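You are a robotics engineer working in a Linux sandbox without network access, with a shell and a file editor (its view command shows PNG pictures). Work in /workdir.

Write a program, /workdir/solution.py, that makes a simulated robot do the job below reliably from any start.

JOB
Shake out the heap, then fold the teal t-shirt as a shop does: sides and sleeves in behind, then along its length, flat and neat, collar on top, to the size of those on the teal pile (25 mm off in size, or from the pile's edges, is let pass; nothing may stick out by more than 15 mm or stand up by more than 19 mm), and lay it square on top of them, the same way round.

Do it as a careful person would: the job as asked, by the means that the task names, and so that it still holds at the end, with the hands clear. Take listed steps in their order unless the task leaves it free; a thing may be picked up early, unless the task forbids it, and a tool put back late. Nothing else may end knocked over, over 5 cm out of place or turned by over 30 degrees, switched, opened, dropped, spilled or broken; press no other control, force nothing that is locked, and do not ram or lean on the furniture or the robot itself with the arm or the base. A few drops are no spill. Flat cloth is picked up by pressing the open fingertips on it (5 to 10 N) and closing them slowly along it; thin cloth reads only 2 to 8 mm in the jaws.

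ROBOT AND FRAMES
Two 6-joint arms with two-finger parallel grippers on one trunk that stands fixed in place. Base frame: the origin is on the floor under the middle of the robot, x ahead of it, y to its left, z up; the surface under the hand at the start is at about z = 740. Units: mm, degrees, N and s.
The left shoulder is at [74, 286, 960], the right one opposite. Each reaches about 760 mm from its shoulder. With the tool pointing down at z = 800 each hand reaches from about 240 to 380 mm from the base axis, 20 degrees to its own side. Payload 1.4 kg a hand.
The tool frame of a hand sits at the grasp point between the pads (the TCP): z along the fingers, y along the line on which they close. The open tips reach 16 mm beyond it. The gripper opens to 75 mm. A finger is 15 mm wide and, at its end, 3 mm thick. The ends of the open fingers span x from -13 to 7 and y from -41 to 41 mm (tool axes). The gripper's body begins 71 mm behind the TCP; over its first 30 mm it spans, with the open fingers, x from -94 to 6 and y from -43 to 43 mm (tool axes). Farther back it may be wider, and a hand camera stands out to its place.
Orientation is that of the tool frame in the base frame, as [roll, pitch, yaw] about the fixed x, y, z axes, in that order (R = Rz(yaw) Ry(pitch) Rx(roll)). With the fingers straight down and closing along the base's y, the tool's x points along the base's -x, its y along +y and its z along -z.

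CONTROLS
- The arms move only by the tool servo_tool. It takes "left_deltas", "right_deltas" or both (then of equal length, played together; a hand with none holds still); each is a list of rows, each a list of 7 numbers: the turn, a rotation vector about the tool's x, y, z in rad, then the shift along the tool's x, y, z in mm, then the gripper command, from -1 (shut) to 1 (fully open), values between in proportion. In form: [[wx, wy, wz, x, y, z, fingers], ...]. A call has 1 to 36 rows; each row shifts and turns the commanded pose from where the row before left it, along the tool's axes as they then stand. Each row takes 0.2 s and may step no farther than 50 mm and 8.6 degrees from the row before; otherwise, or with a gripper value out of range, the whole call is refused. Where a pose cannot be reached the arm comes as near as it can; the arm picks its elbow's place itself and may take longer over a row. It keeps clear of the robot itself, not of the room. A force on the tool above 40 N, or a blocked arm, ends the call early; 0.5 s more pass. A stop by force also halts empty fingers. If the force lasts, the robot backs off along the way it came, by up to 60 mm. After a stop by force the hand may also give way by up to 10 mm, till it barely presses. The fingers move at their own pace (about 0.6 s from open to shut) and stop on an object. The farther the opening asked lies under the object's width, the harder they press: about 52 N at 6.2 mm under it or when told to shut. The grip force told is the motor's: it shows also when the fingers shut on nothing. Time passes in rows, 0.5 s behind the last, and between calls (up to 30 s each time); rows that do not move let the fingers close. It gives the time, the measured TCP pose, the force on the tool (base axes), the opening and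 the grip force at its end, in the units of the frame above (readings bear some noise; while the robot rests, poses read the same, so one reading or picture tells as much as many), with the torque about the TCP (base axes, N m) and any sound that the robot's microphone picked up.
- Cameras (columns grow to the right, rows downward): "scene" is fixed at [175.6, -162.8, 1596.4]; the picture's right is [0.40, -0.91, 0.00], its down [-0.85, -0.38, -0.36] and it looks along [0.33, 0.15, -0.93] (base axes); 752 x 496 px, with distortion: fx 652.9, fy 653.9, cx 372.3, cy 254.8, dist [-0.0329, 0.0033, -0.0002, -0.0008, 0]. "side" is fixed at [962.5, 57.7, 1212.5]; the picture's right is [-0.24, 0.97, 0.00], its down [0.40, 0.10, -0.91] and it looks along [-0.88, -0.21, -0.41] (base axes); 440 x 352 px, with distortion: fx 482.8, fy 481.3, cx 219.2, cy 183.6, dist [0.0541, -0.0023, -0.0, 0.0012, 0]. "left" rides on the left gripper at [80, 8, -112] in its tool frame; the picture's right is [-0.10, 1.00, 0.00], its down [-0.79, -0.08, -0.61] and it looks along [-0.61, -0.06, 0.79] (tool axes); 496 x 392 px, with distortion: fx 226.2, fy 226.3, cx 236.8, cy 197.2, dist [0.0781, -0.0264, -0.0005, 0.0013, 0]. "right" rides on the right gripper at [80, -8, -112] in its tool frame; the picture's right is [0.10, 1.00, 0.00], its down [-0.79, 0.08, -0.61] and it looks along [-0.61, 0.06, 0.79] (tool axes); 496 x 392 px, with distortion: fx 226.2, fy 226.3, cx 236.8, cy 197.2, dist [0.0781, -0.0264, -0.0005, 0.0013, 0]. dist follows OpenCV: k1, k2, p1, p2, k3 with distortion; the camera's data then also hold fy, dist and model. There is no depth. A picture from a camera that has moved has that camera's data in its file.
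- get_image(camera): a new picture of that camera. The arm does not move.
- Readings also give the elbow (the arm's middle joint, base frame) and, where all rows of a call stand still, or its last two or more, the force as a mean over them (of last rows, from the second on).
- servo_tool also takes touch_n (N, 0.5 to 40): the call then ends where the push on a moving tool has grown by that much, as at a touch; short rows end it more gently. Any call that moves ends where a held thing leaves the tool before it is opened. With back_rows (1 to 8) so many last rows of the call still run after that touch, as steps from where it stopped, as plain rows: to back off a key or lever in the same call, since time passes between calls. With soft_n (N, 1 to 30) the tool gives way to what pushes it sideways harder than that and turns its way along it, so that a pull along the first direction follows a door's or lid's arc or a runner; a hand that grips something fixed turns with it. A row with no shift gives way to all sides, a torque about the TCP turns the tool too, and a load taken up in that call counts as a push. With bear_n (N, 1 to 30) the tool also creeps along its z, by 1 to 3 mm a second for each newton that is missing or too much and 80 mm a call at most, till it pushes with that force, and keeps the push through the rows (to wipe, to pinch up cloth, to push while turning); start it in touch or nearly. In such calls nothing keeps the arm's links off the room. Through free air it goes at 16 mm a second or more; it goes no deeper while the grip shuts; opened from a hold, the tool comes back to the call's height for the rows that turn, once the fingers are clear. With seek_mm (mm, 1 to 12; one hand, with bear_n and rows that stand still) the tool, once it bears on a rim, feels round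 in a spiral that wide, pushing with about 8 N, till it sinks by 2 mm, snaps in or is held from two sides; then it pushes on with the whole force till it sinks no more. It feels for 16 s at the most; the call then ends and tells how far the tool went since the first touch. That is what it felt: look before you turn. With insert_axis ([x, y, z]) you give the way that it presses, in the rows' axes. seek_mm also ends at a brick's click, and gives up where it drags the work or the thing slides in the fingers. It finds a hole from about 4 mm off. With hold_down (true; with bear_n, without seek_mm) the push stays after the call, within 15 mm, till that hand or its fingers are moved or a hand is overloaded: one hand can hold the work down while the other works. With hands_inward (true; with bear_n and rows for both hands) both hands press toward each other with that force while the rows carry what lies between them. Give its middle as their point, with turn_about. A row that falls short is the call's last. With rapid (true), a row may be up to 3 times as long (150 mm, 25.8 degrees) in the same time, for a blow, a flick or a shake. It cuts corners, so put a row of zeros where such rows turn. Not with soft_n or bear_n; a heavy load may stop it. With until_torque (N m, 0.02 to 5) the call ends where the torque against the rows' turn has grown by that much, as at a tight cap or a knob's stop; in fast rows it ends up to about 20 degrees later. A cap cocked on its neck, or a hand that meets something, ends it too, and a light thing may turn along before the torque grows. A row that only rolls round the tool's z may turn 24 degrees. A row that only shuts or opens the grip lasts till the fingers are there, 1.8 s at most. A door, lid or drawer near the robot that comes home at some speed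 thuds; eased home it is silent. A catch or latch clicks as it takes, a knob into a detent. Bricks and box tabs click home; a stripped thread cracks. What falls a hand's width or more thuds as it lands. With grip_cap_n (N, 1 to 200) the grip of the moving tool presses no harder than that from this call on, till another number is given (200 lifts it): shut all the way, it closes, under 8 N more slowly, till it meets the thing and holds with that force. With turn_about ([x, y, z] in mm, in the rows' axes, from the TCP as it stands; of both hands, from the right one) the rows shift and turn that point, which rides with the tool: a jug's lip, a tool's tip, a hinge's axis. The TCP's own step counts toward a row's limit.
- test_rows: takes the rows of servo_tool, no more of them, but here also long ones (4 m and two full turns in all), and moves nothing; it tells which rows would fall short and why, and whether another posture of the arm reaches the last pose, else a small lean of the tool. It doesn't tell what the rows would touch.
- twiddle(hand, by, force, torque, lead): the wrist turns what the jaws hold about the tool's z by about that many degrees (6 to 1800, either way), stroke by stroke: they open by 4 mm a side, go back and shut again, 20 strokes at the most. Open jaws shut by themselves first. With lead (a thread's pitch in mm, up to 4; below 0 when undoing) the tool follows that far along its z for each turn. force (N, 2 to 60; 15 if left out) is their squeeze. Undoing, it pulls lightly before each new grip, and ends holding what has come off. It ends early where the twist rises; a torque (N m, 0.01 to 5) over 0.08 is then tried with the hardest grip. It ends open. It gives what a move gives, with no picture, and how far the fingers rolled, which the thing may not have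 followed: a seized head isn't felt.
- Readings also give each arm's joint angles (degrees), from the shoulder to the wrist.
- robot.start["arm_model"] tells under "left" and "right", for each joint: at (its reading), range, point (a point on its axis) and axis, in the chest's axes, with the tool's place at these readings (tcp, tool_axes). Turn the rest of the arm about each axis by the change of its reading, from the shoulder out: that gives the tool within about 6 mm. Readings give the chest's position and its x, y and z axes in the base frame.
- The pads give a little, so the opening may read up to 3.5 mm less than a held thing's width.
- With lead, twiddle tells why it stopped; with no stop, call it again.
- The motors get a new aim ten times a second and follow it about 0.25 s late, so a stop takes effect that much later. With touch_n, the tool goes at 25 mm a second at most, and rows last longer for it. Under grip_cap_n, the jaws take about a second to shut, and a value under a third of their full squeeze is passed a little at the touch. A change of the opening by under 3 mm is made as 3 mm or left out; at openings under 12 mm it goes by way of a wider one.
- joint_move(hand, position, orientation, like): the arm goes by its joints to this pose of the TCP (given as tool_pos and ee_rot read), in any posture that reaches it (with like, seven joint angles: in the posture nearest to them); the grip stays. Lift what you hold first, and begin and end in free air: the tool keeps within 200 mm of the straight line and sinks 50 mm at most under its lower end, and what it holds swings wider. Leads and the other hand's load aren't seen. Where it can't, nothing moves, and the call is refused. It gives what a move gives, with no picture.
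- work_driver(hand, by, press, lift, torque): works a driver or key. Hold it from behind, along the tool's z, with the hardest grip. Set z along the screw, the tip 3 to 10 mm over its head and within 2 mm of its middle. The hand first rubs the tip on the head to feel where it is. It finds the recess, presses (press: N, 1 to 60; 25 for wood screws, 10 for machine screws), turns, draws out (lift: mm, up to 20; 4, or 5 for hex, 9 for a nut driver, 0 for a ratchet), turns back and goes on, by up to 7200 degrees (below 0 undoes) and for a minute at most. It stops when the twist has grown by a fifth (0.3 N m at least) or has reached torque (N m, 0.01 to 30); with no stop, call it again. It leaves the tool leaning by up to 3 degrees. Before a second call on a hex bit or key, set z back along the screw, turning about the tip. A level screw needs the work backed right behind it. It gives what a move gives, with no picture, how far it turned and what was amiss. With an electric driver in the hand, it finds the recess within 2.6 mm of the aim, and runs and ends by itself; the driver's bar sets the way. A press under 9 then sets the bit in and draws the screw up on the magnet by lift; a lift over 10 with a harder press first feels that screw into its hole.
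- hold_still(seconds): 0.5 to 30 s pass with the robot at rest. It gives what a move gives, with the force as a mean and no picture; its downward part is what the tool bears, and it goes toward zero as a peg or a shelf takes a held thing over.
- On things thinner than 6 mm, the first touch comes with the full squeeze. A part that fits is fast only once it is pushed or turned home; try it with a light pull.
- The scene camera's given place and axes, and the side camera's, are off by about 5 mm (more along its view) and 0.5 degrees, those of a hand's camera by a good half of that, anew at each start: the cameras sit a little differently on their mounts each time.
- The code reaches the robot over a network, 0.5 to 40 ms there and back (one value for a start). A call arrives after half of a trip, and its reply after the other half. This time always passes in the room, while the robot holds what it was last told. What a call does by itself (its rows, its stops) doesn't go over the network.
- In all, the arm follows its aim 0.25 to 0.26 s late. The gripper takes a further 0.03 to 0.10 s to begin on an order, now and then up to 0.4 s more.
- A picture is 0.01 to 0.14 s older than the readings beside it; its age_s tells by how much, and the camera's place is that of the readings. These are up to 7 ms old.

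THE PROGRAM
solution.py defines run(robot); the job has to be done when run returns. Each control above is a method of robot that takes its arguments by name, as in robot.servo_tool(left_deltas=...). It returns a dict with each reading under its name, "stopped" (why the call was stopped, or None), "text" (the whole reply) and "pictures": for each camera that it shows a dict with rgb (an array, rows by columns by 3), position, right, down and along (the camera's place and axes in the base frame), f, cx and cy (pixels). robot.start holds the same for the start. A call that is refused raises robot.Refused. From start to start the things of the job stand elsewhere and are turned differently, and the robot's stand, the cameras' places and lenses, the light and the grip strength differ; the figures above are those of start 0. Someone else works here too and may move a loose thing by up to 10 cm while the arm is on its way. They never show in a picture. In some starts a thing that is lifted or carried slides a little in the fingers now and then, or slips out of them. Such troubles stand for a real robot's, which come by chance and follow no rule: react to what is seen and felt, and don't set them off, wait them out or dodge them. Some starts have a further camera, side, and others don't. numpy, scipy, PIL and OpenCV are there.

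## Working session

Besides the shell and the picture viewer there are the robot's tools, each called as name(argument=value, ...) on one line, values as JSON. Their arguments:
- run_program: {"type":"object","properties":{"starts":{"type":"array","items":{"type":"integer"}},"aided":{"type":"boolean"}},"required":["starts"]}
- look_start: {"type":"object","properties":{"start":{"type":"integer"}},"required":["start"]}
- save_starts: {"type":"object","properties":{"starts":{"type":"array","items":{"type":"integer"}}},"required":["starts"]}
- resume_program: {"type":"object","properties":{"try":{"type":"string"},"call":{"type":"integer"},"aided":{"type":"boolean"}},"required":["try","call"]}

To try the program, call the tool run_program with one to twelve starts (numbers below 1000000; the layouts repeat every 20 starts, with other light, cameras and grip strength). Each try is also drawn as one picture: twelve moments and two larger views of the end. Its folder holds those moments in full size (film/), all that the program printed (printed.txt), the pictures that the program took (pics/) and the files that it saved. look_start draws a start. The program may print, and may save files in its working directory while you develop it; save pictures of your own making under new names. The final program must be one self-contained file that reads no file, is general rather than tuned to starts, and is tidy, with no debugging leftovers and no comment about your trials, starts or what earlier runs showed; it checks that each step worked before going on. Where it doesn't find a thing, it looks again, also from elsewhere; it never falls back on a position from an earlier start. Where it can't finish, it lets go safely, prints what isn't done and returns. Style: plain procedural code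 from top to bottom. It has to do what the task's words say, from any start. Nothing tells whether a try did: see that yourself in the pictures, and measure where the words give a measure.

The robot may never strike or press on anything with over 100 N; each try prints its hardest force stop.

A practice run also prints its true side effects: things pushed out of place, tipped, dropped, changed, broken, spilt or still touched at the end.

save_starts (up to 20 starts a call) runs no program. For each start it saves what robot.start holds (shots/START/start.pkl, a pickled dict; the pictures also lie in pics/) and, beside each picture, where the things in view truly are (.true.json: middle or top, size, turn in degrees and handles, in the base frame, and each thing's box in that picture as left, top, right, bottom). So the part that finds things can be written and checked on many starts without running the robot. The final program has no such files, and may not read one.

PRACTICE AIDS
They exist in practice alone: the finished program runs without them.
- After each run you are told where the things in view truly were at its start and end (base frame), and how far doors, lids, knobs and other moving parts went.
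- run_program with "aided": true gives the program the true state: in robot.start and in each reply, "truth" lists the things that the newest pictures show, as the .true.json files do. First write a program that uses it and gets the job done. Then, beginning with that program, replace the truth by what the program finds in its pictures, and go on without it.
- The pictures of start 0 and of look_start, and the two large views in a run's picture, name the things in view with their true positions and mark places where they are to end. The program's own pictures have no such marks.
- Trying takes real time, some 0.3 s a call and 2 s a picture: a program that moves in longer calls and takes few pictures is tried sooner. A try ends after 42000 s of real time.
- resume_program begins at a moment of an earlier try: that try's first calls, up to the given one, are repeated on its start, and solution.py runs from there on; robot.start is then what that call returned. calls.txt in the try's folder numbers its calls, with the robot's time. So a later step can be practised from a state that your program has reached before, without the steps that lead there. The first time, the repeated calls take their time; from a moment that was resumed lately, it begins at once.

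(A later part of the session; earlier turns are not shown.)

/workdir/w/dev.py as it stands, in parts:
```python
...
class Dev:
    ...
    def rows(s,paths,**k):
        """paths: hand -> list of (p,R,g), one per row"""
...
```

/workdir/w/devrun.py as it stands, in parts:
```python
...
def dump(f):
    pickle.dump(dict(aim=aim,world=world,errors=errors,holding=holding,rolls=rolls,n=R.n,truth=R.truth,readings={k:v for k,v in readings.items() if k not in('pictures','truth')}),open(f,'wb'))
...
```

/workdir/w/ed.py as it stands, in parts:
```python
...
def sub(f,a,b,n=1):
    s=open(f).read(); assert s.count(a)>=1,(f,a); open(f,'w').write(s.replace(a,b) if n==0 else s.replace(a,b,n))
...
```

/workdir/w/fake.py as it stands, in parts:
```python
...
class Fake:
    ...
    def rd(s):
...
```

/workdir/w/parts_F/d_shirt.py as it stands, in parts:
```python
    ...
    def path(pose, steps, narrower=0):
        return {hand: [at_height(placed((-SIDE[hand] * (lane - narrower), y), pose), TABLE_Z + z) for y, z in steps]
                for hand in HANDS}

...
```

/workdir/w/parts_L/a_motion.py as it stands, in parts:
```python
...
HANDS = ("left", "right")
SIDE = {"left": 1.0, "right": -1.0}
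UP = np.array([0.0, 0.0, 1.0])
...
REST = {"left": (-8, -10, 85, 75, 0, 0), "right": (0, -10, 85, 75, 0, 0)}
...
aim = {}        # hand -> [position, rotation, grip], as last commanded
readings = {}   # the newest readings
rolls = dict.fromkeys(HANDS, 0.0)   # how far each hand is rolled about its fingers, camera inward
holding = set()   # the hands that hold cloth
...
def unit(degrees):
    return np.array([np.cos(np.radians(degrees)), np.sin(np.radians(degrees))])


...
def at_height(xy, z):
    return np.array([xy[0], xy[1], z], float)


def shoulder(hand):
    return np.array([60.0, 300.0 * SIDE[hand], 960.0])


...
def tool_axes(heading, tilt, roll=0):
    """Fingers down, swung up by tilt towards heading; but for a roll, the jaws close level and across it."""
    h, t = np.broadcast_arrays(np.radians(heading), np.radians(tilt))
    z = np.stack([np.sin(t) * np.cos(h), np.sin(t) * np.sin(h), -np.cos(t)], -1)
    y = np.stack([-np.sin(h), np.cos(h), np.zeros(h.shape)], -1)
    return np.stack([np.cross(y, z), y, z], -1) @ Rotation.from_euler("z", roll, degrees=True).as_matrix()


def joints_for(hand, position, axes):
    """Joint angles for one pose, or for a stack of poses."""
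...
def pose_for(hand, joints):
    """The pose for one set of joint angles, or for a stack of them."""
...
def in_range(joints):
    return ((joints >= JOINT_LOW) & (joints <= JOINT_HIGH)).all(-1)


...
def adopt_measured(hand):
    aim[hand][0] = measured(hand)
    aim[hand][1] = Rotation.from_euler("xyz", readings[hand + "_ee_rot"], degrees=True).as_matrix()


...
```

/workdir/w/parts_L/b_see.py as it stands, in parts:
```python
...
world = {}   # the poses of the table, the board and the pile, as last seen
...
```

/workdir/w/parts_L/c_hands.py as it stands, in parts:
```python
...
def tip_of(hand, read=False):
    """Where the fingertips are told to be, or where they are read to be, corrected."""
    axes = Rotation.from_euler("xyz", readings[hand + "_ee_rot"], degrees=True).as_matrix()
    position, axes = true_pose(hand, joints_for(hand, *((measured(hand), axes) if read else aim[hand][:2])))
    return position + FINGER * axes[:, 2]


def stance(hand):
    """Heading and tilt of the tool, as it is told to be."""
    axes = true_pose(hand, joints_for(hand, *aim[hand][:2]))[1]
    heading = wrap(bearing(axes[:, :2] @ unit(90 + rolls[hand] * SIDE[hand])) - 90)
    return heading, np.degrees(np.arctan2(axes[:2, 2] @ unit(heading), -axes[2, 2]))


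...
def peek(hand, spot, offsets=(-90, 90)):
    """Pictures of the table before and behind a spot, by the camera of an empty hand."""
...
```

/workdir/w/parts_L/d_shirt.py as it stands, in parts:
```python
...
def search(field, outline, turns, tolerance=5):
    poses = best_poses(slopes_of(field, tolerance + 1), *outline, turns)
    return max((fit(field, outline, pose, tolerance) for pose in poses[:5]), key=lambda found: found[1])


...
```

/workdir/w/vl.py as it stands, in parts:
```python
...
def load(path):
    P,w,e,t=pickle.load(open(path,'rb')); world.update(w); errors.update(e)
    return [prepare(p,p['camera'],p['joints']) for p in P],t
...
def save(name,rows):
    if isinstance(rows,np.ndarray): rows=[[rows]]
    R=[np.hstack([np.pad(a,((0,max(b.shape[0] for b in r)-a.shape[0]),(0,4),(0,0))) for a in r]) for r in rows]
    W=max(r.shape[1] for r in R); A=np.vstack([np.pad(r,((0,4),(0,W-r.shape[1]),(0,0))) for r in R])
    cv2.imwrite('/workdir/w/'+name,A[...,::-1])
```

```bash
cd /workdir; tail -22 runs/077_start124/log.txt | cut -c1-330; grep -n -B12 -A8 "^corner" runs/075_start86/log.txt | grep -v "  T " | cut -c1-200; cat w/fake.py
```

```text
   !! left hand out of reach, approached as far as the arm can: row 5 (row 5: the arm would meet the other arm; short by 84.0 mm and 10.0 degrees)
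    T [[464, 229, 742], [356, -169, 742], [821, -217, 747], [824, 120, 767]] neck [749, -182, 812] open 0.54 top 891.0
Traceback (most recent call last):
  File "solution.py", line 21, in run
    return steps(*ALL)
  File "solution.py", line 15, in steps
    for f in fs: f(); mark(f.__name__)
                 ~^^
  File "/workdir/w/parts/d_shirt.py", line 240, in take_one_side
    _, shirt = cloth_on_table(peek("left", (390, middle - 90)))
                              ~~~~^^^^^^^^^^^^^^^^^^^^^^^^^^^^
  File "/workdir/w/devrun.py", line 25, in peek
    P=peek0(*a,**k)
  File "/workdir/w/parts/c_hands.py", line 121, in peek
    sweep({hand: [joints[np.unravel_index(cost.argmin(), cost.shape)]]}, grip=-1, rest=1)
    ~~~~~^^^^^^^^^^^^^^^^^^^^^^^^^^^^^^^^^^^^^^^^^^^^^^^^^^^^^^^^^^^^^^^^^^^^^^^^^^^^^^^^
  File "/workdir/w/parts/a_motion.py", line 176, in sweep
    play({hand: path + path[-1:] * rest for hand, path in poses.items()}, grip)
    ~~~~^^^^^^^^^^^^^^^^^^^^^^^^^^^^^^^^^^^^^^^^^^^^^^^^^^^^^^^^^^^^^^^^^^^^^^^
  File "/workdir/w/parts/a_motion.py", line 155, in play
    raise Trouble(reply["stopped"] or "an arm fell short of its aim")
a_motion.Trouble: an arm fell short of its aim
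118-#93 19r 129.4s 6  |l 724,74,900 e-1,-6,13 F-0,0,1 w2.4 |r 742,-305,929 e-4,9,-16 F6,1,-2 w3.8
120-#94 12r 130.5s 1  |l 723,74,897 e-2,-5,10 F-0,-0,1 w41.6
121-#95 10r 131.5s 2  |l 727,75,971 e1,-4,14 F-3,1,-0 w41.6
123-#96 26r 134.0s 10R  |l 129,-68,1008 e1,-1,-2 F-0,-2,1 w0.0
125-#98 14r 135.4s 4R  |l 330,-77,1026 e2,3,5 F-2,5,-2 w0.0
127-PEEK 99
129:corner [ 410.4 -161.2]
130-#100 16r 136.9s 4R  |l 416,-166,842 e-1,-4,15 F-0,-1,2 w44.4
132-#101 11r 137.8s 2  |l 416,-166,787 e0,-4,11 F1,-1,1 w44.4
134-#102 14r 138.9s 3  |l 423,-172,769 e13,-20,33 F-1,3,7 w44.4
136-#103 10r 139.7s 1  |l 425,-173,768 e18,-24,40 F-1,-1,7 w44.4
137-#104 23r 141.2s 1  |l 428,-173,768 e21,-24,40 F0,-1,6 w2.4
"""a robot that just follows, to catch errors in the code"""
import sys,pickle,os; sys.path.insert(0,'/workdir/w'); sys.path.insert(0,'/workdir/w/parts')
from a_motion import *
import a_motion as c
class Fake:
    class Refused(Exception): pass
    def __init__(s,length=640):
        s.p={h:list(pose_for(h,REST[h]))+[1.] for h in HANDS}; s.t=0; s.start=s.rd(); s.L=length
    def rd(s):
        r={'stopped':None,'text':'','time_s':round(s.t,1)}
        P={h:s.p[h][0].copy() for h in HANDS}
        if len(holding)==2:
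            d=P['left']-P['right']; n=np.linalg.norm(d)
            if n>s.L: P['left']-=d/n*(n-s.L)/2; P['right']+=d/n*(n-s.L)/2
        for h in HANDS:
            r[h+'_tool_pos']=P[h]; r[h+'_ee_rot']=Rotation.from_matrix(s.p[h][1]).as_euler('xyz',degrees=True); r[h+'_grip_width']=max(3.0,37.5*(s.p[h][2]+1)); r[h+'_contact_force']=[0,0,max(0,755-P[h][2])*.3]
        return r
    def servo_tool(s,rapid=False,**k):
        for h in HANDS:
            for row in k.get(h+'_deltas',[]):
                assert np.linalg.norm(row[3:6])<(150 if rapid else 50) and np.degrees(np.linalg.norm(row[:3]))<(25.8 if rapid else 8.6),row
                p,A,g=s.p[h]; s.p[h]=[p+A@row[3:6],A@Rotation.from_rotvec(row[:3]).as_matrix(),row[6]]
                q=joints_for(h,*s.p[h][:2]); assert np.linalg.norm(pose_for(h,q)[0]-s.p[h][0])<.5 and (q>JOINT_LOW-4).all() and (q<JOINT_HIGH+4).all(),(h,q)
        s.t+=.5+.2*len(k.get('left_deltas') or k.get('right_deltas')); return s.rd()
```

```bash
cd /workdir; grep "^#\|^\[\|!!\|^shou\|^neck\|^sleeve" runs/077_start124/log.txt | tail -32 | cut -c1-200; grep -h -B1 "meet the other" runs/*/log.txt | cut -c1-230 | head -40; grep -h "!!" runs/0[6-7]*/log.txt | cut -c1-200 | sort | uniq -c | sort -rn | head -20
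```

```text
#66 14r 84.1s 1  |l 443,244,1292 e3,-13,-7 F1,-3,3 w3.3 |r 437,-506,1293 e-2,14,0 F1,2,1 w3.1
#67 13r 84.8s 1  |l 442,252,1292 e2,-17,-7 F0,-4,1 w3.3 |r 437,-514,1291 e-2,17,-2 F-0,4,-3 w3.1
#68 35r 87.9s 12R  |l 444,252,1290 e4,-16,-9 F-0,-2,-3 w3.3 |r 434,-515,1286 e-5,16,-6 F-2,2,-2 w3.1
#69 18r 89.5s 5  |l 283,246,1242 e2,-11,1 F1,-2,0 w3.3 |r 277,-510,1232 e1,10,-1 F2,1,1 w3.1
#70 42r 92.3s 11R  |l 714,246,829 e-1,-14,3 F-8,-1,1 w3.3 |r 708,-504,821 e-4,13,1 F-7,4,1 w2.9
#71 12r 93.3s 1  |r 709,-509,823 e-2,8,3 F-4,2,0 w40.9
#72 14r 94.7s 4  |r 712,-515,935 e-0,3,-9 F2,-0,-2 w40.9
#73 32r 97.0s 9R  |r 196,-261,1037 e3,-1,1 F0,-1,1 w0.0
#75 27r 98.4s 4R  |r 400,-261,1045 e-2,-1,-1 F-1,0,-1 w0.0
sleeve [883.8 109.8 -44.2] 0.5544554455445545
#77 24r 99.7s 1  |l 716,255,830 e0,-5,4 F-4,0,0 w41.1
#78 18r 101.0s 4  |l 716,260,944 e0,-1,-5 F-2,-0,-0 w41.1
#79 3r 103.1s 7R  |l 334,264,1111 e0,2,0 F1,-0,3 w41.1 |r 339,-299,1113 e2,1,2 F1,1,2 w0.0
neck [883.6 109.4 -44.1] 0.8695652173913043 [ 1.1 -1.2]
#80 3r 105.5s 9R  |l 317,-177,832 e-1,-6,9 F0,-1,0 w50.2 |r 558,-432,835 e4,1,8 F-3,1,1 w50.6
#81 6r 106.4s 2  |l 317,-174,780 e-1,-4,9 F-0,-1,2 w50.2 |r 557,-432,784 e3,1,9 F-1,-0,1 w50.6
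#82 25r 107.6s 3  |l 324,-180,765 e10,-20,31 F-1,-1,9 w50.2 |r 557,-437,762 e14,-6,23 F2,1,5 w50.6
#83 23r 108.4s 1  |l 324,-181,765 e11,-22,34 F-0,-2,10 w50.2 |r 557,-436,762 e18,-6,32 F4,1,7 w50.6
#84 121r 114.0s 1  |l 332,-178,765 e18,-19,34 F0,0,8 w2.2 |r 556,-438,761 e17,-7,31 F-1,0,7 w4.0
#85 62r 117.4s 14R  |l 440,155,1427 e3,-8,-8 F1,-1,3 w2.2 |r 437,-153,1423 e-0,-2,-6 F-0,-0,-2 w3.5
#86 18r 118.2s 1  |l 441,178,1431 e4,-7,-4 F2,-2,4 w2.2 |r 443,-167,1418 e5,6,-11 F2,2,0 w3.5
#87 19r 119.0s 1  |l 442,192,1431 e5,-12,-5 F1,-2,1 w2.2 |r 441,-185,1424 e3,7,-5 F1,2,2 w3.5
#88 17r 119.7s 1  |l 444,201,1430 e7,-18,-6 F2,-4,5 w2.2 |r 446,-191,1421 e8,16,-8 F0,4,1 w3.5
shoulders 395.69093476714437
#89 53r 122.0s 8R  |l 452,199,1423 e14,-20,-14 F0,-2,-3 w2.2 |r 451,-190,1419 e13,17,-10 F0,1,-1 w3.5
#91 31r 123.8s 5  |l 280,195,1405 e3,-10,-2 F2,1,-5 w2.2 |r 280,-188,1403 e3,10,-1 F2,2,0 w3.5
#92 50r 126.9s 11R  |l 806,194,970 e0,-17,3 F1,-2,1 w2.2 |r 801,-187,958 e-5,15,-2 F-2,1,-0 w3.5
#93 43r 128.6s 5  |l 767,48,843 e1,-0,5 F-7,4,2 w2.2 |r 763,-293,879 e-3,4,-15 F0,1,-1 w3.5
#94 24r 129.5s 1  |l 768,47,844 e1,-1,6 F-5,1,0 w41.1
#95 22r 130.7s 3  |l 767,46,938 e0,-2,-9 F-3,1,-0 w41.1
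#97 28r 132.3s 10R  |l 455,-157,923 e345,-86,-75 F2,-3,-0 w0.0
   !! left hand out of reach, approached as far as the arm can: row 5 (row 5: the arm would meet the other arm; short by 84.0 mm and 10.0 degrees)
#143 2r 212.2s 8R  |l 313,-111,967 e15,26,139 F-2,0,-0 w52.8 |r 521,-151,961 e-14,-24,142 F0,-1,-0 w52.4
   !! left hand out of reach, approached as far as the arm can: row 6 (row 6: the arm would meet the other arm; short by 34.0 mm and 0.0 degrees)
   !! right hand out of reach, approached as far as the arm can: row 6 (row 6: the arm would meet the other arm; short by 36.0 mm and 1.0 degrees)
--
#1 1r 1.7s 5R  |l 335,262,1106 e1,0,-6 F0,1,-1 w0.0 |r 338,-300,1114 e1,-0,3 F0,0,-1 w0.0
-130 235 0 10 [ 0.  9. 10. 18.] [-15.  57.  10.  48.] [(1, 8, '7', '7', {'meet the other arm'}, 52.0), (3, 9, '4', '9', {'meet the other arm'}, 13.0)]
-130 235 15 15 [10. 12. 15. 18.] [-15.  57.  15.  48.] [(1, 8, '7', '7', {'meet the other arm'}, 52.0), (3, 9, '4', '9', {'meet the other arm'}, 14.0)]
-130 235 25 25 [20. 15. 25. 18.] [-5. 66. 25. 48.] [(3, 9, '4', '9', {'meet the other arm'}, 30.0)]
-130 235 10 30 [10. 12. 30. 18.] [-15.  57.  30.  48.] [(1, 8, '7', '7', {'meet the other arm'}, 52.0), (3, 9, '4', '10', {'meet the other arm'}, 34.0)]
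-130 235 35 35 [ 40. -24.  35.  18.] [ 0. 72. 35. 48.] [(3, 10, '5', '10', {'meet the other arm'}, 25.0)]
-130 235 -20 -20 [-20.  15. -20.  21.] [-20.  54. -20.  57.] [(1, 8, '7', '7', {'meet the other arm'}, 38.0), (3, 9, '4', '4', {'meet the other arm'}, 13.0)]
-130 235 -30 0 [-30.  18.   0.  18.] [-30.  51.   0.  51.] [(1, 8, '7', '7', {'meet the other arm'}, 34.0), (3, 9, '7', '7', {'meet the other arm'}, 25.0)]
-130 235 -90 0 [-90.  18.   0.  18.] [-90.  51.   0.  51.] [(1, 8, '7', '7', {'meet the other arm'}, 34.0)]
-130 235 -90 90 [-90.  18.  85.  33.] [-90.  51.  75.  69.] [(1, 8, '7', '7', {'meet the other arm'}, 15.0)]
30 235 0 10 [ 0.  0. 10. 36.] [-5. 45. 10. 63.] [(1, 8, '7', '7', {'meet the other arm'}, 62.0), (2, 2, '1', '1', {'meet the other arm'}, 83.0), (3, 9, '1', '1', {'meet the other arm'}, 81.0)]
30 235 15 15 [15.  0. 15. 36.] [ 0. 48. 15. 63.] [(1, 7, '6', '6', {'meet the other arm'}, 49.0), (3, 9, '1', '1', {'meet the other arm'}, 62.0)]
30 235 25 25 [25.  0. 25. 33.] [ 0. 48. 25. 60.] [(1, 7, '6', '6', {'meet the other arm'}, 20.0), (2, 2, '1', '1', {'meet the other arm'}, 25.0), (3, 9, '1', '1', {'meet the other arm'}, 33.0)]
30 235 10 30 [10.  0. 30. 33.] [ 0. 48. 30. 60.] [(1, 7, '6', '6', {'meet the other arm'}, 29.0), (2, 2, '1', '1', {'meet the other arm'}, 37.0), (3, 9, '1', '1', {'meet the other arm'}, 36.0)]
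30 235 35 35 [35.  0. 35. 33.] [ 5. 54. 35. 60.] []
30 235 -20 -20 [-20.   0. -20.  48.] [-20.  39. -10.  72.] [(1, 8, '6', '6', {'meet the other arm'}, 30.0), (2, 2, '1', '1', {'meet the other arm'}, 122.0), (3, 9, '1', '1', {'meet the other arm'}, 128.0)]
30 235 -30 0 [-30.   0.   0.  36.] [-30.  36.   0.  66.] [(1, 8, '7', '7', {'meet the other arm'}, 75.0), (2, 2, '1', '1', {'meet the other arm'}, 86.0)]
30 235 -90 0 [-90.   0.   0.  36.] [-85.  42.   0.  66.] [(1, 8, '7', '7', {'meet the other arm'}, 78.0), (2, 2, '1', '1', {'meet the other arm'}, 77.0), (3, 9, '1', '1', {'meet the other arm'}, 84.0)]
--
     9 [-62.3  27.  -52.3  18. ]
20 fold_length [(1, 8, ['row 7 '], {'meet the other arm'}, 48.0)]
--
     9 [-54.5   9.  -49.5  18. ]
25 fold_length [(6, 11, ['row 5, 6 '], {'meet the other arm'}, 12.0)]
--
     9 [-55.  21. -50.  18.]
33 fold_length [(2, 2, ['row 1 '], {'meet the other arm'}, 18.0), (3, 3, ['row 1, 2 '], {'meet the other arm'}, 25.0), (4, 1, ['row 1 '], {'meet the other arm'}, 14.0), (5, 3, ['row 1 '], {'meet the other arm'}, 14.0)]
--
#1 1r 1.6s 5R  |l 334,262,1105 e-0,0,-6 F0,0,-1 w0.0 |r 338,-300,1114 e1,-0,2 F0,0,-1 w0.0
right hand would fall short: row 3, 4, 5 (row 3: the arm would meet the other arm; short by 25.0 mm and 0.0 degrees; another posture of the arm reaches the last pose)
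right hand would fall short: row 3, 4, 5, 16, 17, 18 (row 3: the arm would meet the other arm; short by 34.0 mm and 0.0 degrees; another posture of the arm reaches the last pose)
right hand would fall short: row 3, 4 (row 3: the arm would meet the other arm; short by 17.0 mm and 0.0 degrees; another posture of the arm reaches the last pose)
right hand would fall short: row 17, 18 (row 17: the arm would meet the other arm; short by 9.0 mm and 0.0 degrees; another posture of the arm reaches the last pose)
right hand would fall short: row 3, 4, 5, 6 (row 3: the arm would meet the other arm; short by 29.0 mm and 0.0 degrees; another posture of the arm reaches the last pose)
right hand would fall short: row 3, 4, 5, 6, 17, 18 (row 3: the arm would meet the other arm; short by 37.0 mm and 0.0 degrees; another posture of the arm reaches the last pose)
--
      1    !! the left forearm leant on something, up to 31 N
      1    !! left hand out of reach, approached as far as the arm can: row 5 (row 5: the arm would meet the other arm; short by 84.0 mm and 10.0 degrees)
```

```bash
cd /workdir; cat > w/caps.py <<'E'
import sys; sys.path[:0]=['/workdir/w','/workdir/w/parts']
from c_hands import *
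NAMES=['upper','fore','link','wrist','body','finger','cam']
def segs(hand,q):
    turn,lift,elbow,wp=np.radians(q[:4]); out=np.array([np.cos(turn),np.sin(turn),0]); d=lambda a:np.sin(a)*out+np.cos(a)*UP
    s=shoulder(hand)+20*out; e=s+264*d(lift); w1=e+252.3*d(lift+elbow-np.radians(13.76)); w2=w1+74*d(lift+elbow+wp)
    p,A=pose_for(hand,np.array(q,float)); T=lambda *v:p+A@np.array(v,float)
    return np.array([(s,e),(e,w1),(w1,w2),(w2,T(-44,0,-100)),(T(-80,0,-85),T(-5,0,-85)),(T(-20,0,-70),T(0,0,10)),(T(-10,0,-112),T(80,8*SIDE[hand],-112))])
def dists(ql,qr):
    t=np.linspace(0,1,13)[:,None]; L,R=[s[:,None,0]*(1-t)+s[:,None,1]*t for s in (segs('left',ql),segs('right',qr))]
    return np.linalg.norm(L[:,None,:,None]-R[None,:,None,:],axis=-1).min((2,3))
RAD=np.full(7,55.)
try: RAD=np.load('/workdir/w/rad.npy')
except Exception: pass
def clearance(ql,qr):
    D=dists(ql,qr)-RAD[:,None]-RAD; i=np.unravel_index(D.argmin(),D.shape); return D[i],NAMES[i[0]],NAMES[i[1]]
E
python3 - <<'E'
import sys; sys.path.insert(0,'/workdir/w')
from caps import *
import pickle
rng=np.random.default_rng(0); S=[]
while len(S)<260:
    c=np.array([rng.uniform(300,760),rng.uniform(-280,150),rng.uniform(770,1000)]); kind=len(S)%2; Q={}
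    for h in HANDS:
        if kind:
            if h=='left': f=rng.uniform(0,1); ln=rng.uniform(20,38); tn=rng.uniform(-10,45)*(c[0]<560)
            ph=np.radians(70*f); l=np.radians(ln); hd=np.degrees(np.arctan2(np.sin(l),np.cos(l)*np.sin(ph))); t=np.arccos(np.cos(l)*np.cos(ph)); ro=-np.degrees(np.arcsin(np.sin(ph)/np.sin(t)))
            A=tool_axes(tn-hd*SIDE[h],np.degrees(t),-ro*SIDE[h]); Q[h]=[joints_for(h,c+at_height(unit(tn+90)*SIDE[h]*w,0),A) for w in (190,50)]
        else:
            A=tool_axes(rng.uniform(-90,90),rng.uniform(-10,70),rng.uniform(-90,90)*(rng.random()<.5)); p=c+rng.normal(0,1,3)*(130,30,90)
            Q[h]=[joints_for(h,p+(0,SIDE[h]*w,0),A) for w in (190,0)]
    if all(in_range(q) for h in HANDS for q in Q[h]) and dists(Q['left'][0],Q['right'][0]).min()>190 and dists(Q['left'][1],Q['right'][1]).min()<110 and all(pose_for(h,q)[0][0]>280 for h in HANDS for q in Q[h]): S.append(Q)
pickle.dump(S,open('/workdir/w/clash_in.pkl','wb'))
E
cat > solution.py <<'E'
import sys,pickle; sys.path[:0]=['/workdir/w','/workdir/w/parts']
from a_motion import *
def run(r):
    readings.update(r.start); out=[]
    for h in HANDS: aim[h]=[None,None,1.0]; adopt_measured(h)
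    for Q in pickle.load(open('/workdir/w/clash_in.pkl','rb')):
        k={}; J={}
        for h in HANDS:
            J[h]=np.vstack([np.linspace(joints_for(h,*aim[h][:2]),REST[h],3)[1:],np.linspace(REST[h],Q[h][0],7)[1:],np.linspace(*Q[h],29)[1:]]); p0,A0=aim[h][:2]; rows=[]
            for q in J[h]:
                p,A=pose_for(h,q); rows.append([*Rotation.from_matrix(A0.T@A).as_rotvec(),*(A0.T@(p-p0)),-1]); p0,A0=p,A
            k[h+'_deltas']=np.array(rows).tolist()
        try: t=r.test_rows(**k)['text']
        except r.Refused as e: t='REF '+str(e)
        out.append((J,t))
        pickle.dump(out,open('clash.pkl','wb'))
E
```

```text
(no output)
```

run_program(starts=[130], aided=true)

```text
start 130: the program ran to its end; ended at 4 s after 260 calls; force stops 0; side effects: none; picture: runs/078_start130/film.png
truly, at the start (base frame, mm): teal t-shirt middle [538.0, 20.0, 784.0], its own corners (two of the hem, then the upper outer ends) [[517.0, 112.0, 744.0], [558.0, 12.0, 742.0], [403.0, 83.0, 752.0], [588.0, 97.0, 741.0]], the middle of its top edge [521.0, -93.0, 745.0], 12% lying open; folded teal t-shirt middle [494.0, -395.0, 777.0], turned -74.0 degrees; folded teal t-shirt middle [502.0, -399.0, 758.0], turned -77.0 degrees; shirt board middle [503.0, -397.0, 744.0], turned -75.0 degrees
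truly, at the end (base frame, mm): teal t-shirt middle [538.0, 20.0, 784.0], its own corners (two of the hem, then the upper outer ends) [[517.0, 112.0, 744.0], [558.0, 12.0, 742.0], [403.0, 83.0, 752.0], [588.0, 97.0, 741.0]], the middle of its top edge [521.0, -93.0, 745.0], 12% lying open; folded teal t-shirt middle [494.0, -395.0, 777.0], turned -74.0 degrees; folded teal t-shirt middle [502.0, -399.0, 758.0], turned -77.0 degrees; shirt board middle [503.0, -397.0, 744.0], turned -75.0 degrees
```

```bash
cd /workdir; python3 - <<'E'
import sys; sys.path.insert(0,'/workdir/w')
from caps import *
import pickle,re
np.set_printoptions(precision=0,suppress=True,linewidth=200)
O=pickle.load(open('runs/078_start130/clash.pkl','rb')); print(O[0][1],O[1][1],O[2][1],sep='\n--\n')
Ds=[];kind=[]
for n,(J,t) in enumerate(O):
    m=[int(x) for x in re.findall(r'row (\d+): the arm would meet the other',t)]
    if m and min(m)>9:
        k=min(m)-1; Ds.append((dists(J['left'][k],J['right'][k])+dists(J['left'][k-1],J['right'][k-1]))/2); kind.append(n%2)
Ds=np.array(Ds); kind=np.array(kind); print(len(Ds))
f=lambda R:(Ds-R[:,None]-R).reshape(len(Ds),-1).min(1)
best=min((least_squares(f,np.random.default_rng(s).uniform(20,70,7),loss='soft_l1',f_scale=8) for s in range(20)),key=lambda r:r.cost)
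print(dict(zip(NAMES,best.x.round()))); e=f(best.x)
for k in (0,1): print(np.percentile(e[kind==k],[0,5,25,50,75,95,100]))
np.save('w/rad.npy',best.x)
import collections; print(collections.Counter(tuple(sorted(NAMES[j] for j in np.unravel_index((D-best.x[:,None]-best.x).argmin(),(7,7)))) for D in Ds))
E
```

```text
every row is in reach
--
every row is in reach
--
every row is in reach
32
{'upper': np.float64(132.0), 'fore': np.float64(63.0), 'link': np.float64(68.0), 'wrist': np.float64(50.0), 'body': np.float64(-95.0), 'finger': np.float64(14.0), 'cam': np.float64(-14.0)}
[-68. -26.  -9.  -0.  11.  28.  34.]Traceback (most recent call last):
  File "<stdin>", line 15, in <module>
    return _quantile_unchecked(
        a, q, axis, out, overwrite_input, method, keepdims, weights)
    return _ureduce(a,
                    func=_quantile_ureduce_func,
    ...<5 lines>...
                    overwrite_input=overwrite_input,
                    method=method)
    r = func(a, **kwargs)
    result = _quantile(arr,
                       quantiles=q,
    ...<2 lines>...
                       out=out,
                       weights=wgt)
    slices_having_nans = np.isnan(arr[-1, ...])
                                  ~~~^^^^^^^^^
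IndexError: index -1 is out of bounds for axis 0 with size 0
```

```bash
cd /workdir; python3 - <<'E'
import sys; sys.path.insert(0,'/workdir/w')
from caps import *
import pickle,re,collections
np.set_printoptions(precision=0,suppress=True,linewidth=200)
O=pickle.load(open('runs/078_start130/clash.pkl','rb'))
print(collections.Counter((n%2,re.sub(r'[\d., ]+',' ',t)[:90]) for n,(J,t) in enumerate(O)))
# one hand against the other as it stands
Ds=[]
for n,(J,t) in enumerate(O):
    for h,o in (HANDS,HANDS[::-1]):
        m=re.search(h+r' hand would fall short[^\n]*?row (\d+): the arm would meet the other',t)
        if m:
            k=int(m[1])-1; q0=2*J[o][0]-J[o][1]; a={h:J[h][k],o:q0}; D=dists(a['left'],a['right']); i=np.unravel_index(D.argmin(),D.shape); Ds.append((h,k,round(D.min()),NAMES[i[0]],NAMES[i[1]]))
print(Ds)
E
```

```text
Counter({(1, 'every row is in reach'): 130, (0, 'every row is in reach'): 97, (0, 'left hand would fall short: row (row : the arm would meet the other arm; short by mm and d'): 27, (0, 'right hand would fall short: row (row : the arm would meet the other arm; short by mm and '): 5, (0, "left hand would fall short: row (row : the arm would meet the robot's body; short by mm an"): 1})
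[('left', 25, 309, 'cam', 'cam'), ('right', 28, 572, 'upper', 'fore'), ('left', 35, 95, 'finger', 'body'), ('left', 35, 194, 'cam', 'cam'), ('right', 34, 579, 'upper', 'fore'), ('left', 34, 454, 'body', 'finger'), ('left', 30, 142, 'body', 'cam'), ('right', 27, 487, 'upper', 'cam'), ('left', 30, 222, 'cam', 'cam'), ('left', 31, 388, 'cam', 'finger'), ('right', 32, 321, 'upper', 'cam'), ('left', 28, 281, 'finger', 'finger'), ('right', 35, 460, 'body', 'body'), ('right', 31, 554, 'body', 'fore'), ('left', 35, 376, 'finger', 'finger'), ('right', 34, 333, 'upper', 'cam'), ('left', 34, 341, 'body', 'finger'), ('left', 26, 214, 'cam', 'cam'), ('left', 28, 211, 'body', 'finger'), ('right', 25, 385, 'body', 'body'), ('left', 33, 339, 'link', 'wrist'), ('right', 32, 424, 'body', 'body'), ('left', 23, 440, 'link', 'cam'), ('left', 27, 373, 'finger', 'finger'), ('right', 28, 353, 'upper', 'cam'), ('left', 26, 136, 'body', 'finger'), ('left', 26, 264, 'body', 'body'), ('left', 25, 151, 'finger', 'finger'), ('right', 26, 574, 'upper', 'cam'), ('left', 32, 218, 'cam', 'finger'), ('right', 33, 463, 'body', 'body'), ('left', 32, 433, 'body', 'cam'), ('right', 33, 281, 'finger', 'finger'), ('left', 28, 67, 'finger', 'finger'), ('left', 29, 338, 'body', 'body'), ('left', 24, 378, 'cam', 'finger'), ('left', 33, 335, 'body', 'body'), ('right', 34, 396, 'body', 'body'), ('left', 26, 340, 'finger', 'wrist'), ('left', 21, 379, 'cam', 'finger'), ('right', 22, 353, 'finger', 'body'), ('left', 32, 317, 'finger', 'finger'), ('right', 31, 428, 'finger', 'link')]
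```

```bash
cd /workdir; python3 - <<'E'
import numpy as np; np.save('/workdir/w/rad.npy',np.array([65,65,68,55,45,14,20.]))
import sys; sys.path.insert(0,'/workdir/w')
from ed import *
sub('w/fake.py','''        for h in HANDS:
            for row in k.get(h+'_deltas',[]):
''','''        import caps; worst=(999,)
        for i in range(len(k.get('left_deltas') or k.get('right_deltas'))):
          worst=min(worst,caps.clearance(*[joints_for(h,*s.p[h][:2]) for h in HANDS])+(i,s.p['left'][0].round(),s.p['right'][0].round()),key=lambda w:w[0])
          for h in HANDS:
            for row in k.get(h+'_deltas',[])[i:i+1]:
''')
sub('w/fake.py',"        s.t+=","        if worst[0]<30: print('   CLASH?',round(worst[0]),*worst[1:])\n        s.t+=")
E
cat > /tmp/t5.py <<'E'
d.devrun.keep=lambda *a:0; d.devrun.snap=lambda *a:0
S=pickle.load(open('runs/077_start124/st/95.pkl','rb')); aim.update(S['aim']); rolls.update(S['rolls']); holding.update(S['holding'])
for h in HANDS: r.p[h]=list(aim[h])
readings.update(r.rd()); print(world['bed'],rolls)
import c_hands; c_hands.take_picture=lambda h:print(tip_of(h),stance(h))
peek('left',(390,world['bed'][1]-320))
E
python3 w/ft.py 077_start124/st/95 "$(cat /tmp/t5.py)"
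```

```text
[445. 235.   0.] {'left': -70, 'right': -55}
   CLASH? -11 body fore 5 [ 373. -166.  941.] [ 766. -296.  894.]
[120.8 -69.3 987.6] (60.77740310827073, 16.59867958875029)
[313.3 -85.  996.6] (66.53989190107112, 14.495616615803696)
```

```bash
cd /workdir; python3 - <<'E'
import glob,pickle,numpy as np,re,sys,os
sys.path.insert(0,'w')
for d in sorted(glob.glob('runs/*_start*')):
    fs=sorted(glob.glob(d+'/st/*.pkl'),key=lambda f:int(f.split('/')[-1][:-4])); last=None; out=[]
    for f in fs:
        try: T=pickle.load(open(f,'rb'))['truth']
        except Exception: continue
        b=T.get('shirt board')
        if b:
            p=np.array([*b['centre'][:2],b['yaw']])
            if last is not None and np.abs(p-last).max()>3: out.append((f.split('/')[-1][:-4],(p-last).round().astype(int).tolist()))
            last=p
    if out: print(d[5:],out)
E
grep -l "lost the cloth" runs/*/log.txt; grep -ih "slid\|slip\|left the" runs/*/log.txt | sort | uniq -c | head
```

```text
019_start20 [('25', [-27, -122, 2])]
019_start32 [('25', [-32, -86, -5]), ('37', [11, -10, 3])]
023_start27 [('25', [-16, -30, -2])]
023_start32 [('25', [-23, -84, -5]), ('37', [5, -10, 1])]
024_start27 [('25', [-5, -32, 0])]
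024_start32 [('25', [-18, -86, -2]), ('37', [6, -7, 1])]
025_start25 [('25', [25, -57, 10]), ('37', [-5, -9, 0])]
025_start32 [('25', [-19, -86, -2]), ('49', [4, -5, 0])]
033_start25 [('163', [61, 203, -3]), ('175', [41, 204, -2])]
036_start25 [('25', [-8, -57, 2])]
036_start32 [('25', [-3, -170, -10])]
037_start25 [('25', [27, -49, 10])]
037_start32 [('25', [-6, -188, -11])]
059_start25 [('218', [10, 202, 7]), ('230', [23, 209, 3]), ('242', [12, 68, 2])]
064_start25 [('225', [0, 210, 5]), ('237', [5, 215, 2]), ('249', [6, 117, 1]), ('295', [-20, -220, -1]), ('307', [-40, -212, -11]), ('319', [16, -61, -2])]
065_start32 [('25', [-58, -193, -13])]
066_start40 [('25', [-23, -122, 4])]
066_start53 [('25', [-54, -226, -8]), ('37', [6, -10, 0])]
067_start46 [('25', [-44, -99, -2])]
067_start58 [('25', [-29, -168, -3]), ('37', [2, -11, 0])]
069_start46 [('25', [-42, -103, -4])]
069_start58 [('25', [-19, -150, -10]), ('37', [-3, -26, -2])]
072_start81 [('25', [52, -69, 19]), ('37', [-16, 29, -2]), ('49', [-29, -41, -11])]
072_start92 [('25', [-54, -186, -24]), ('37', [17, -27, 7])]
073_start32 [('25', [-7, -211, -7])]
073_start81 [('25', [37, -77, 17])]
074_start86 [('25', [-39, -103, -3])]
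074_start97 [('25', [-23, -71, -3])]
075_start86 [('25', [-40, -107, -3])]
075_start97 [('25', [-20, -66, -3])]
076_start102 [('25', [-13, -59, -2])]
076_start115 [('25', [-25, -67, -4])]
077_start124 [('25', [-34, -63, 2])]
077_start130 [('25', [-39, -188, -15]), ('260', [-14, 242, -2]), ('272', [-34, 245, -1]), ('284', [-22, 126, 1])]
      1     slide({"left": (-80, -210), "right": (20, -560)}, [moved(pivot, (0, 250)) for pivot in pivots],
      2     slide({"left": pivot, "right": (30, -565)},
      1     slide({hand: (70, 90 * SIDE[hand]) for hand in HANDS}, np.linspace(packet, goal, 4), 0, 0.6)
      1   File "/workdir/w/parts/c_hands.py", line 179, in slide
      1   File "/workdir/w/parts/c_hands.py", line 194, in slide
      1   File "/workdir/w/parts/c_hands.py", line 198, in slide
      1   File "/workdir/w/parts/d_shirt.py", line 289, in slide
```

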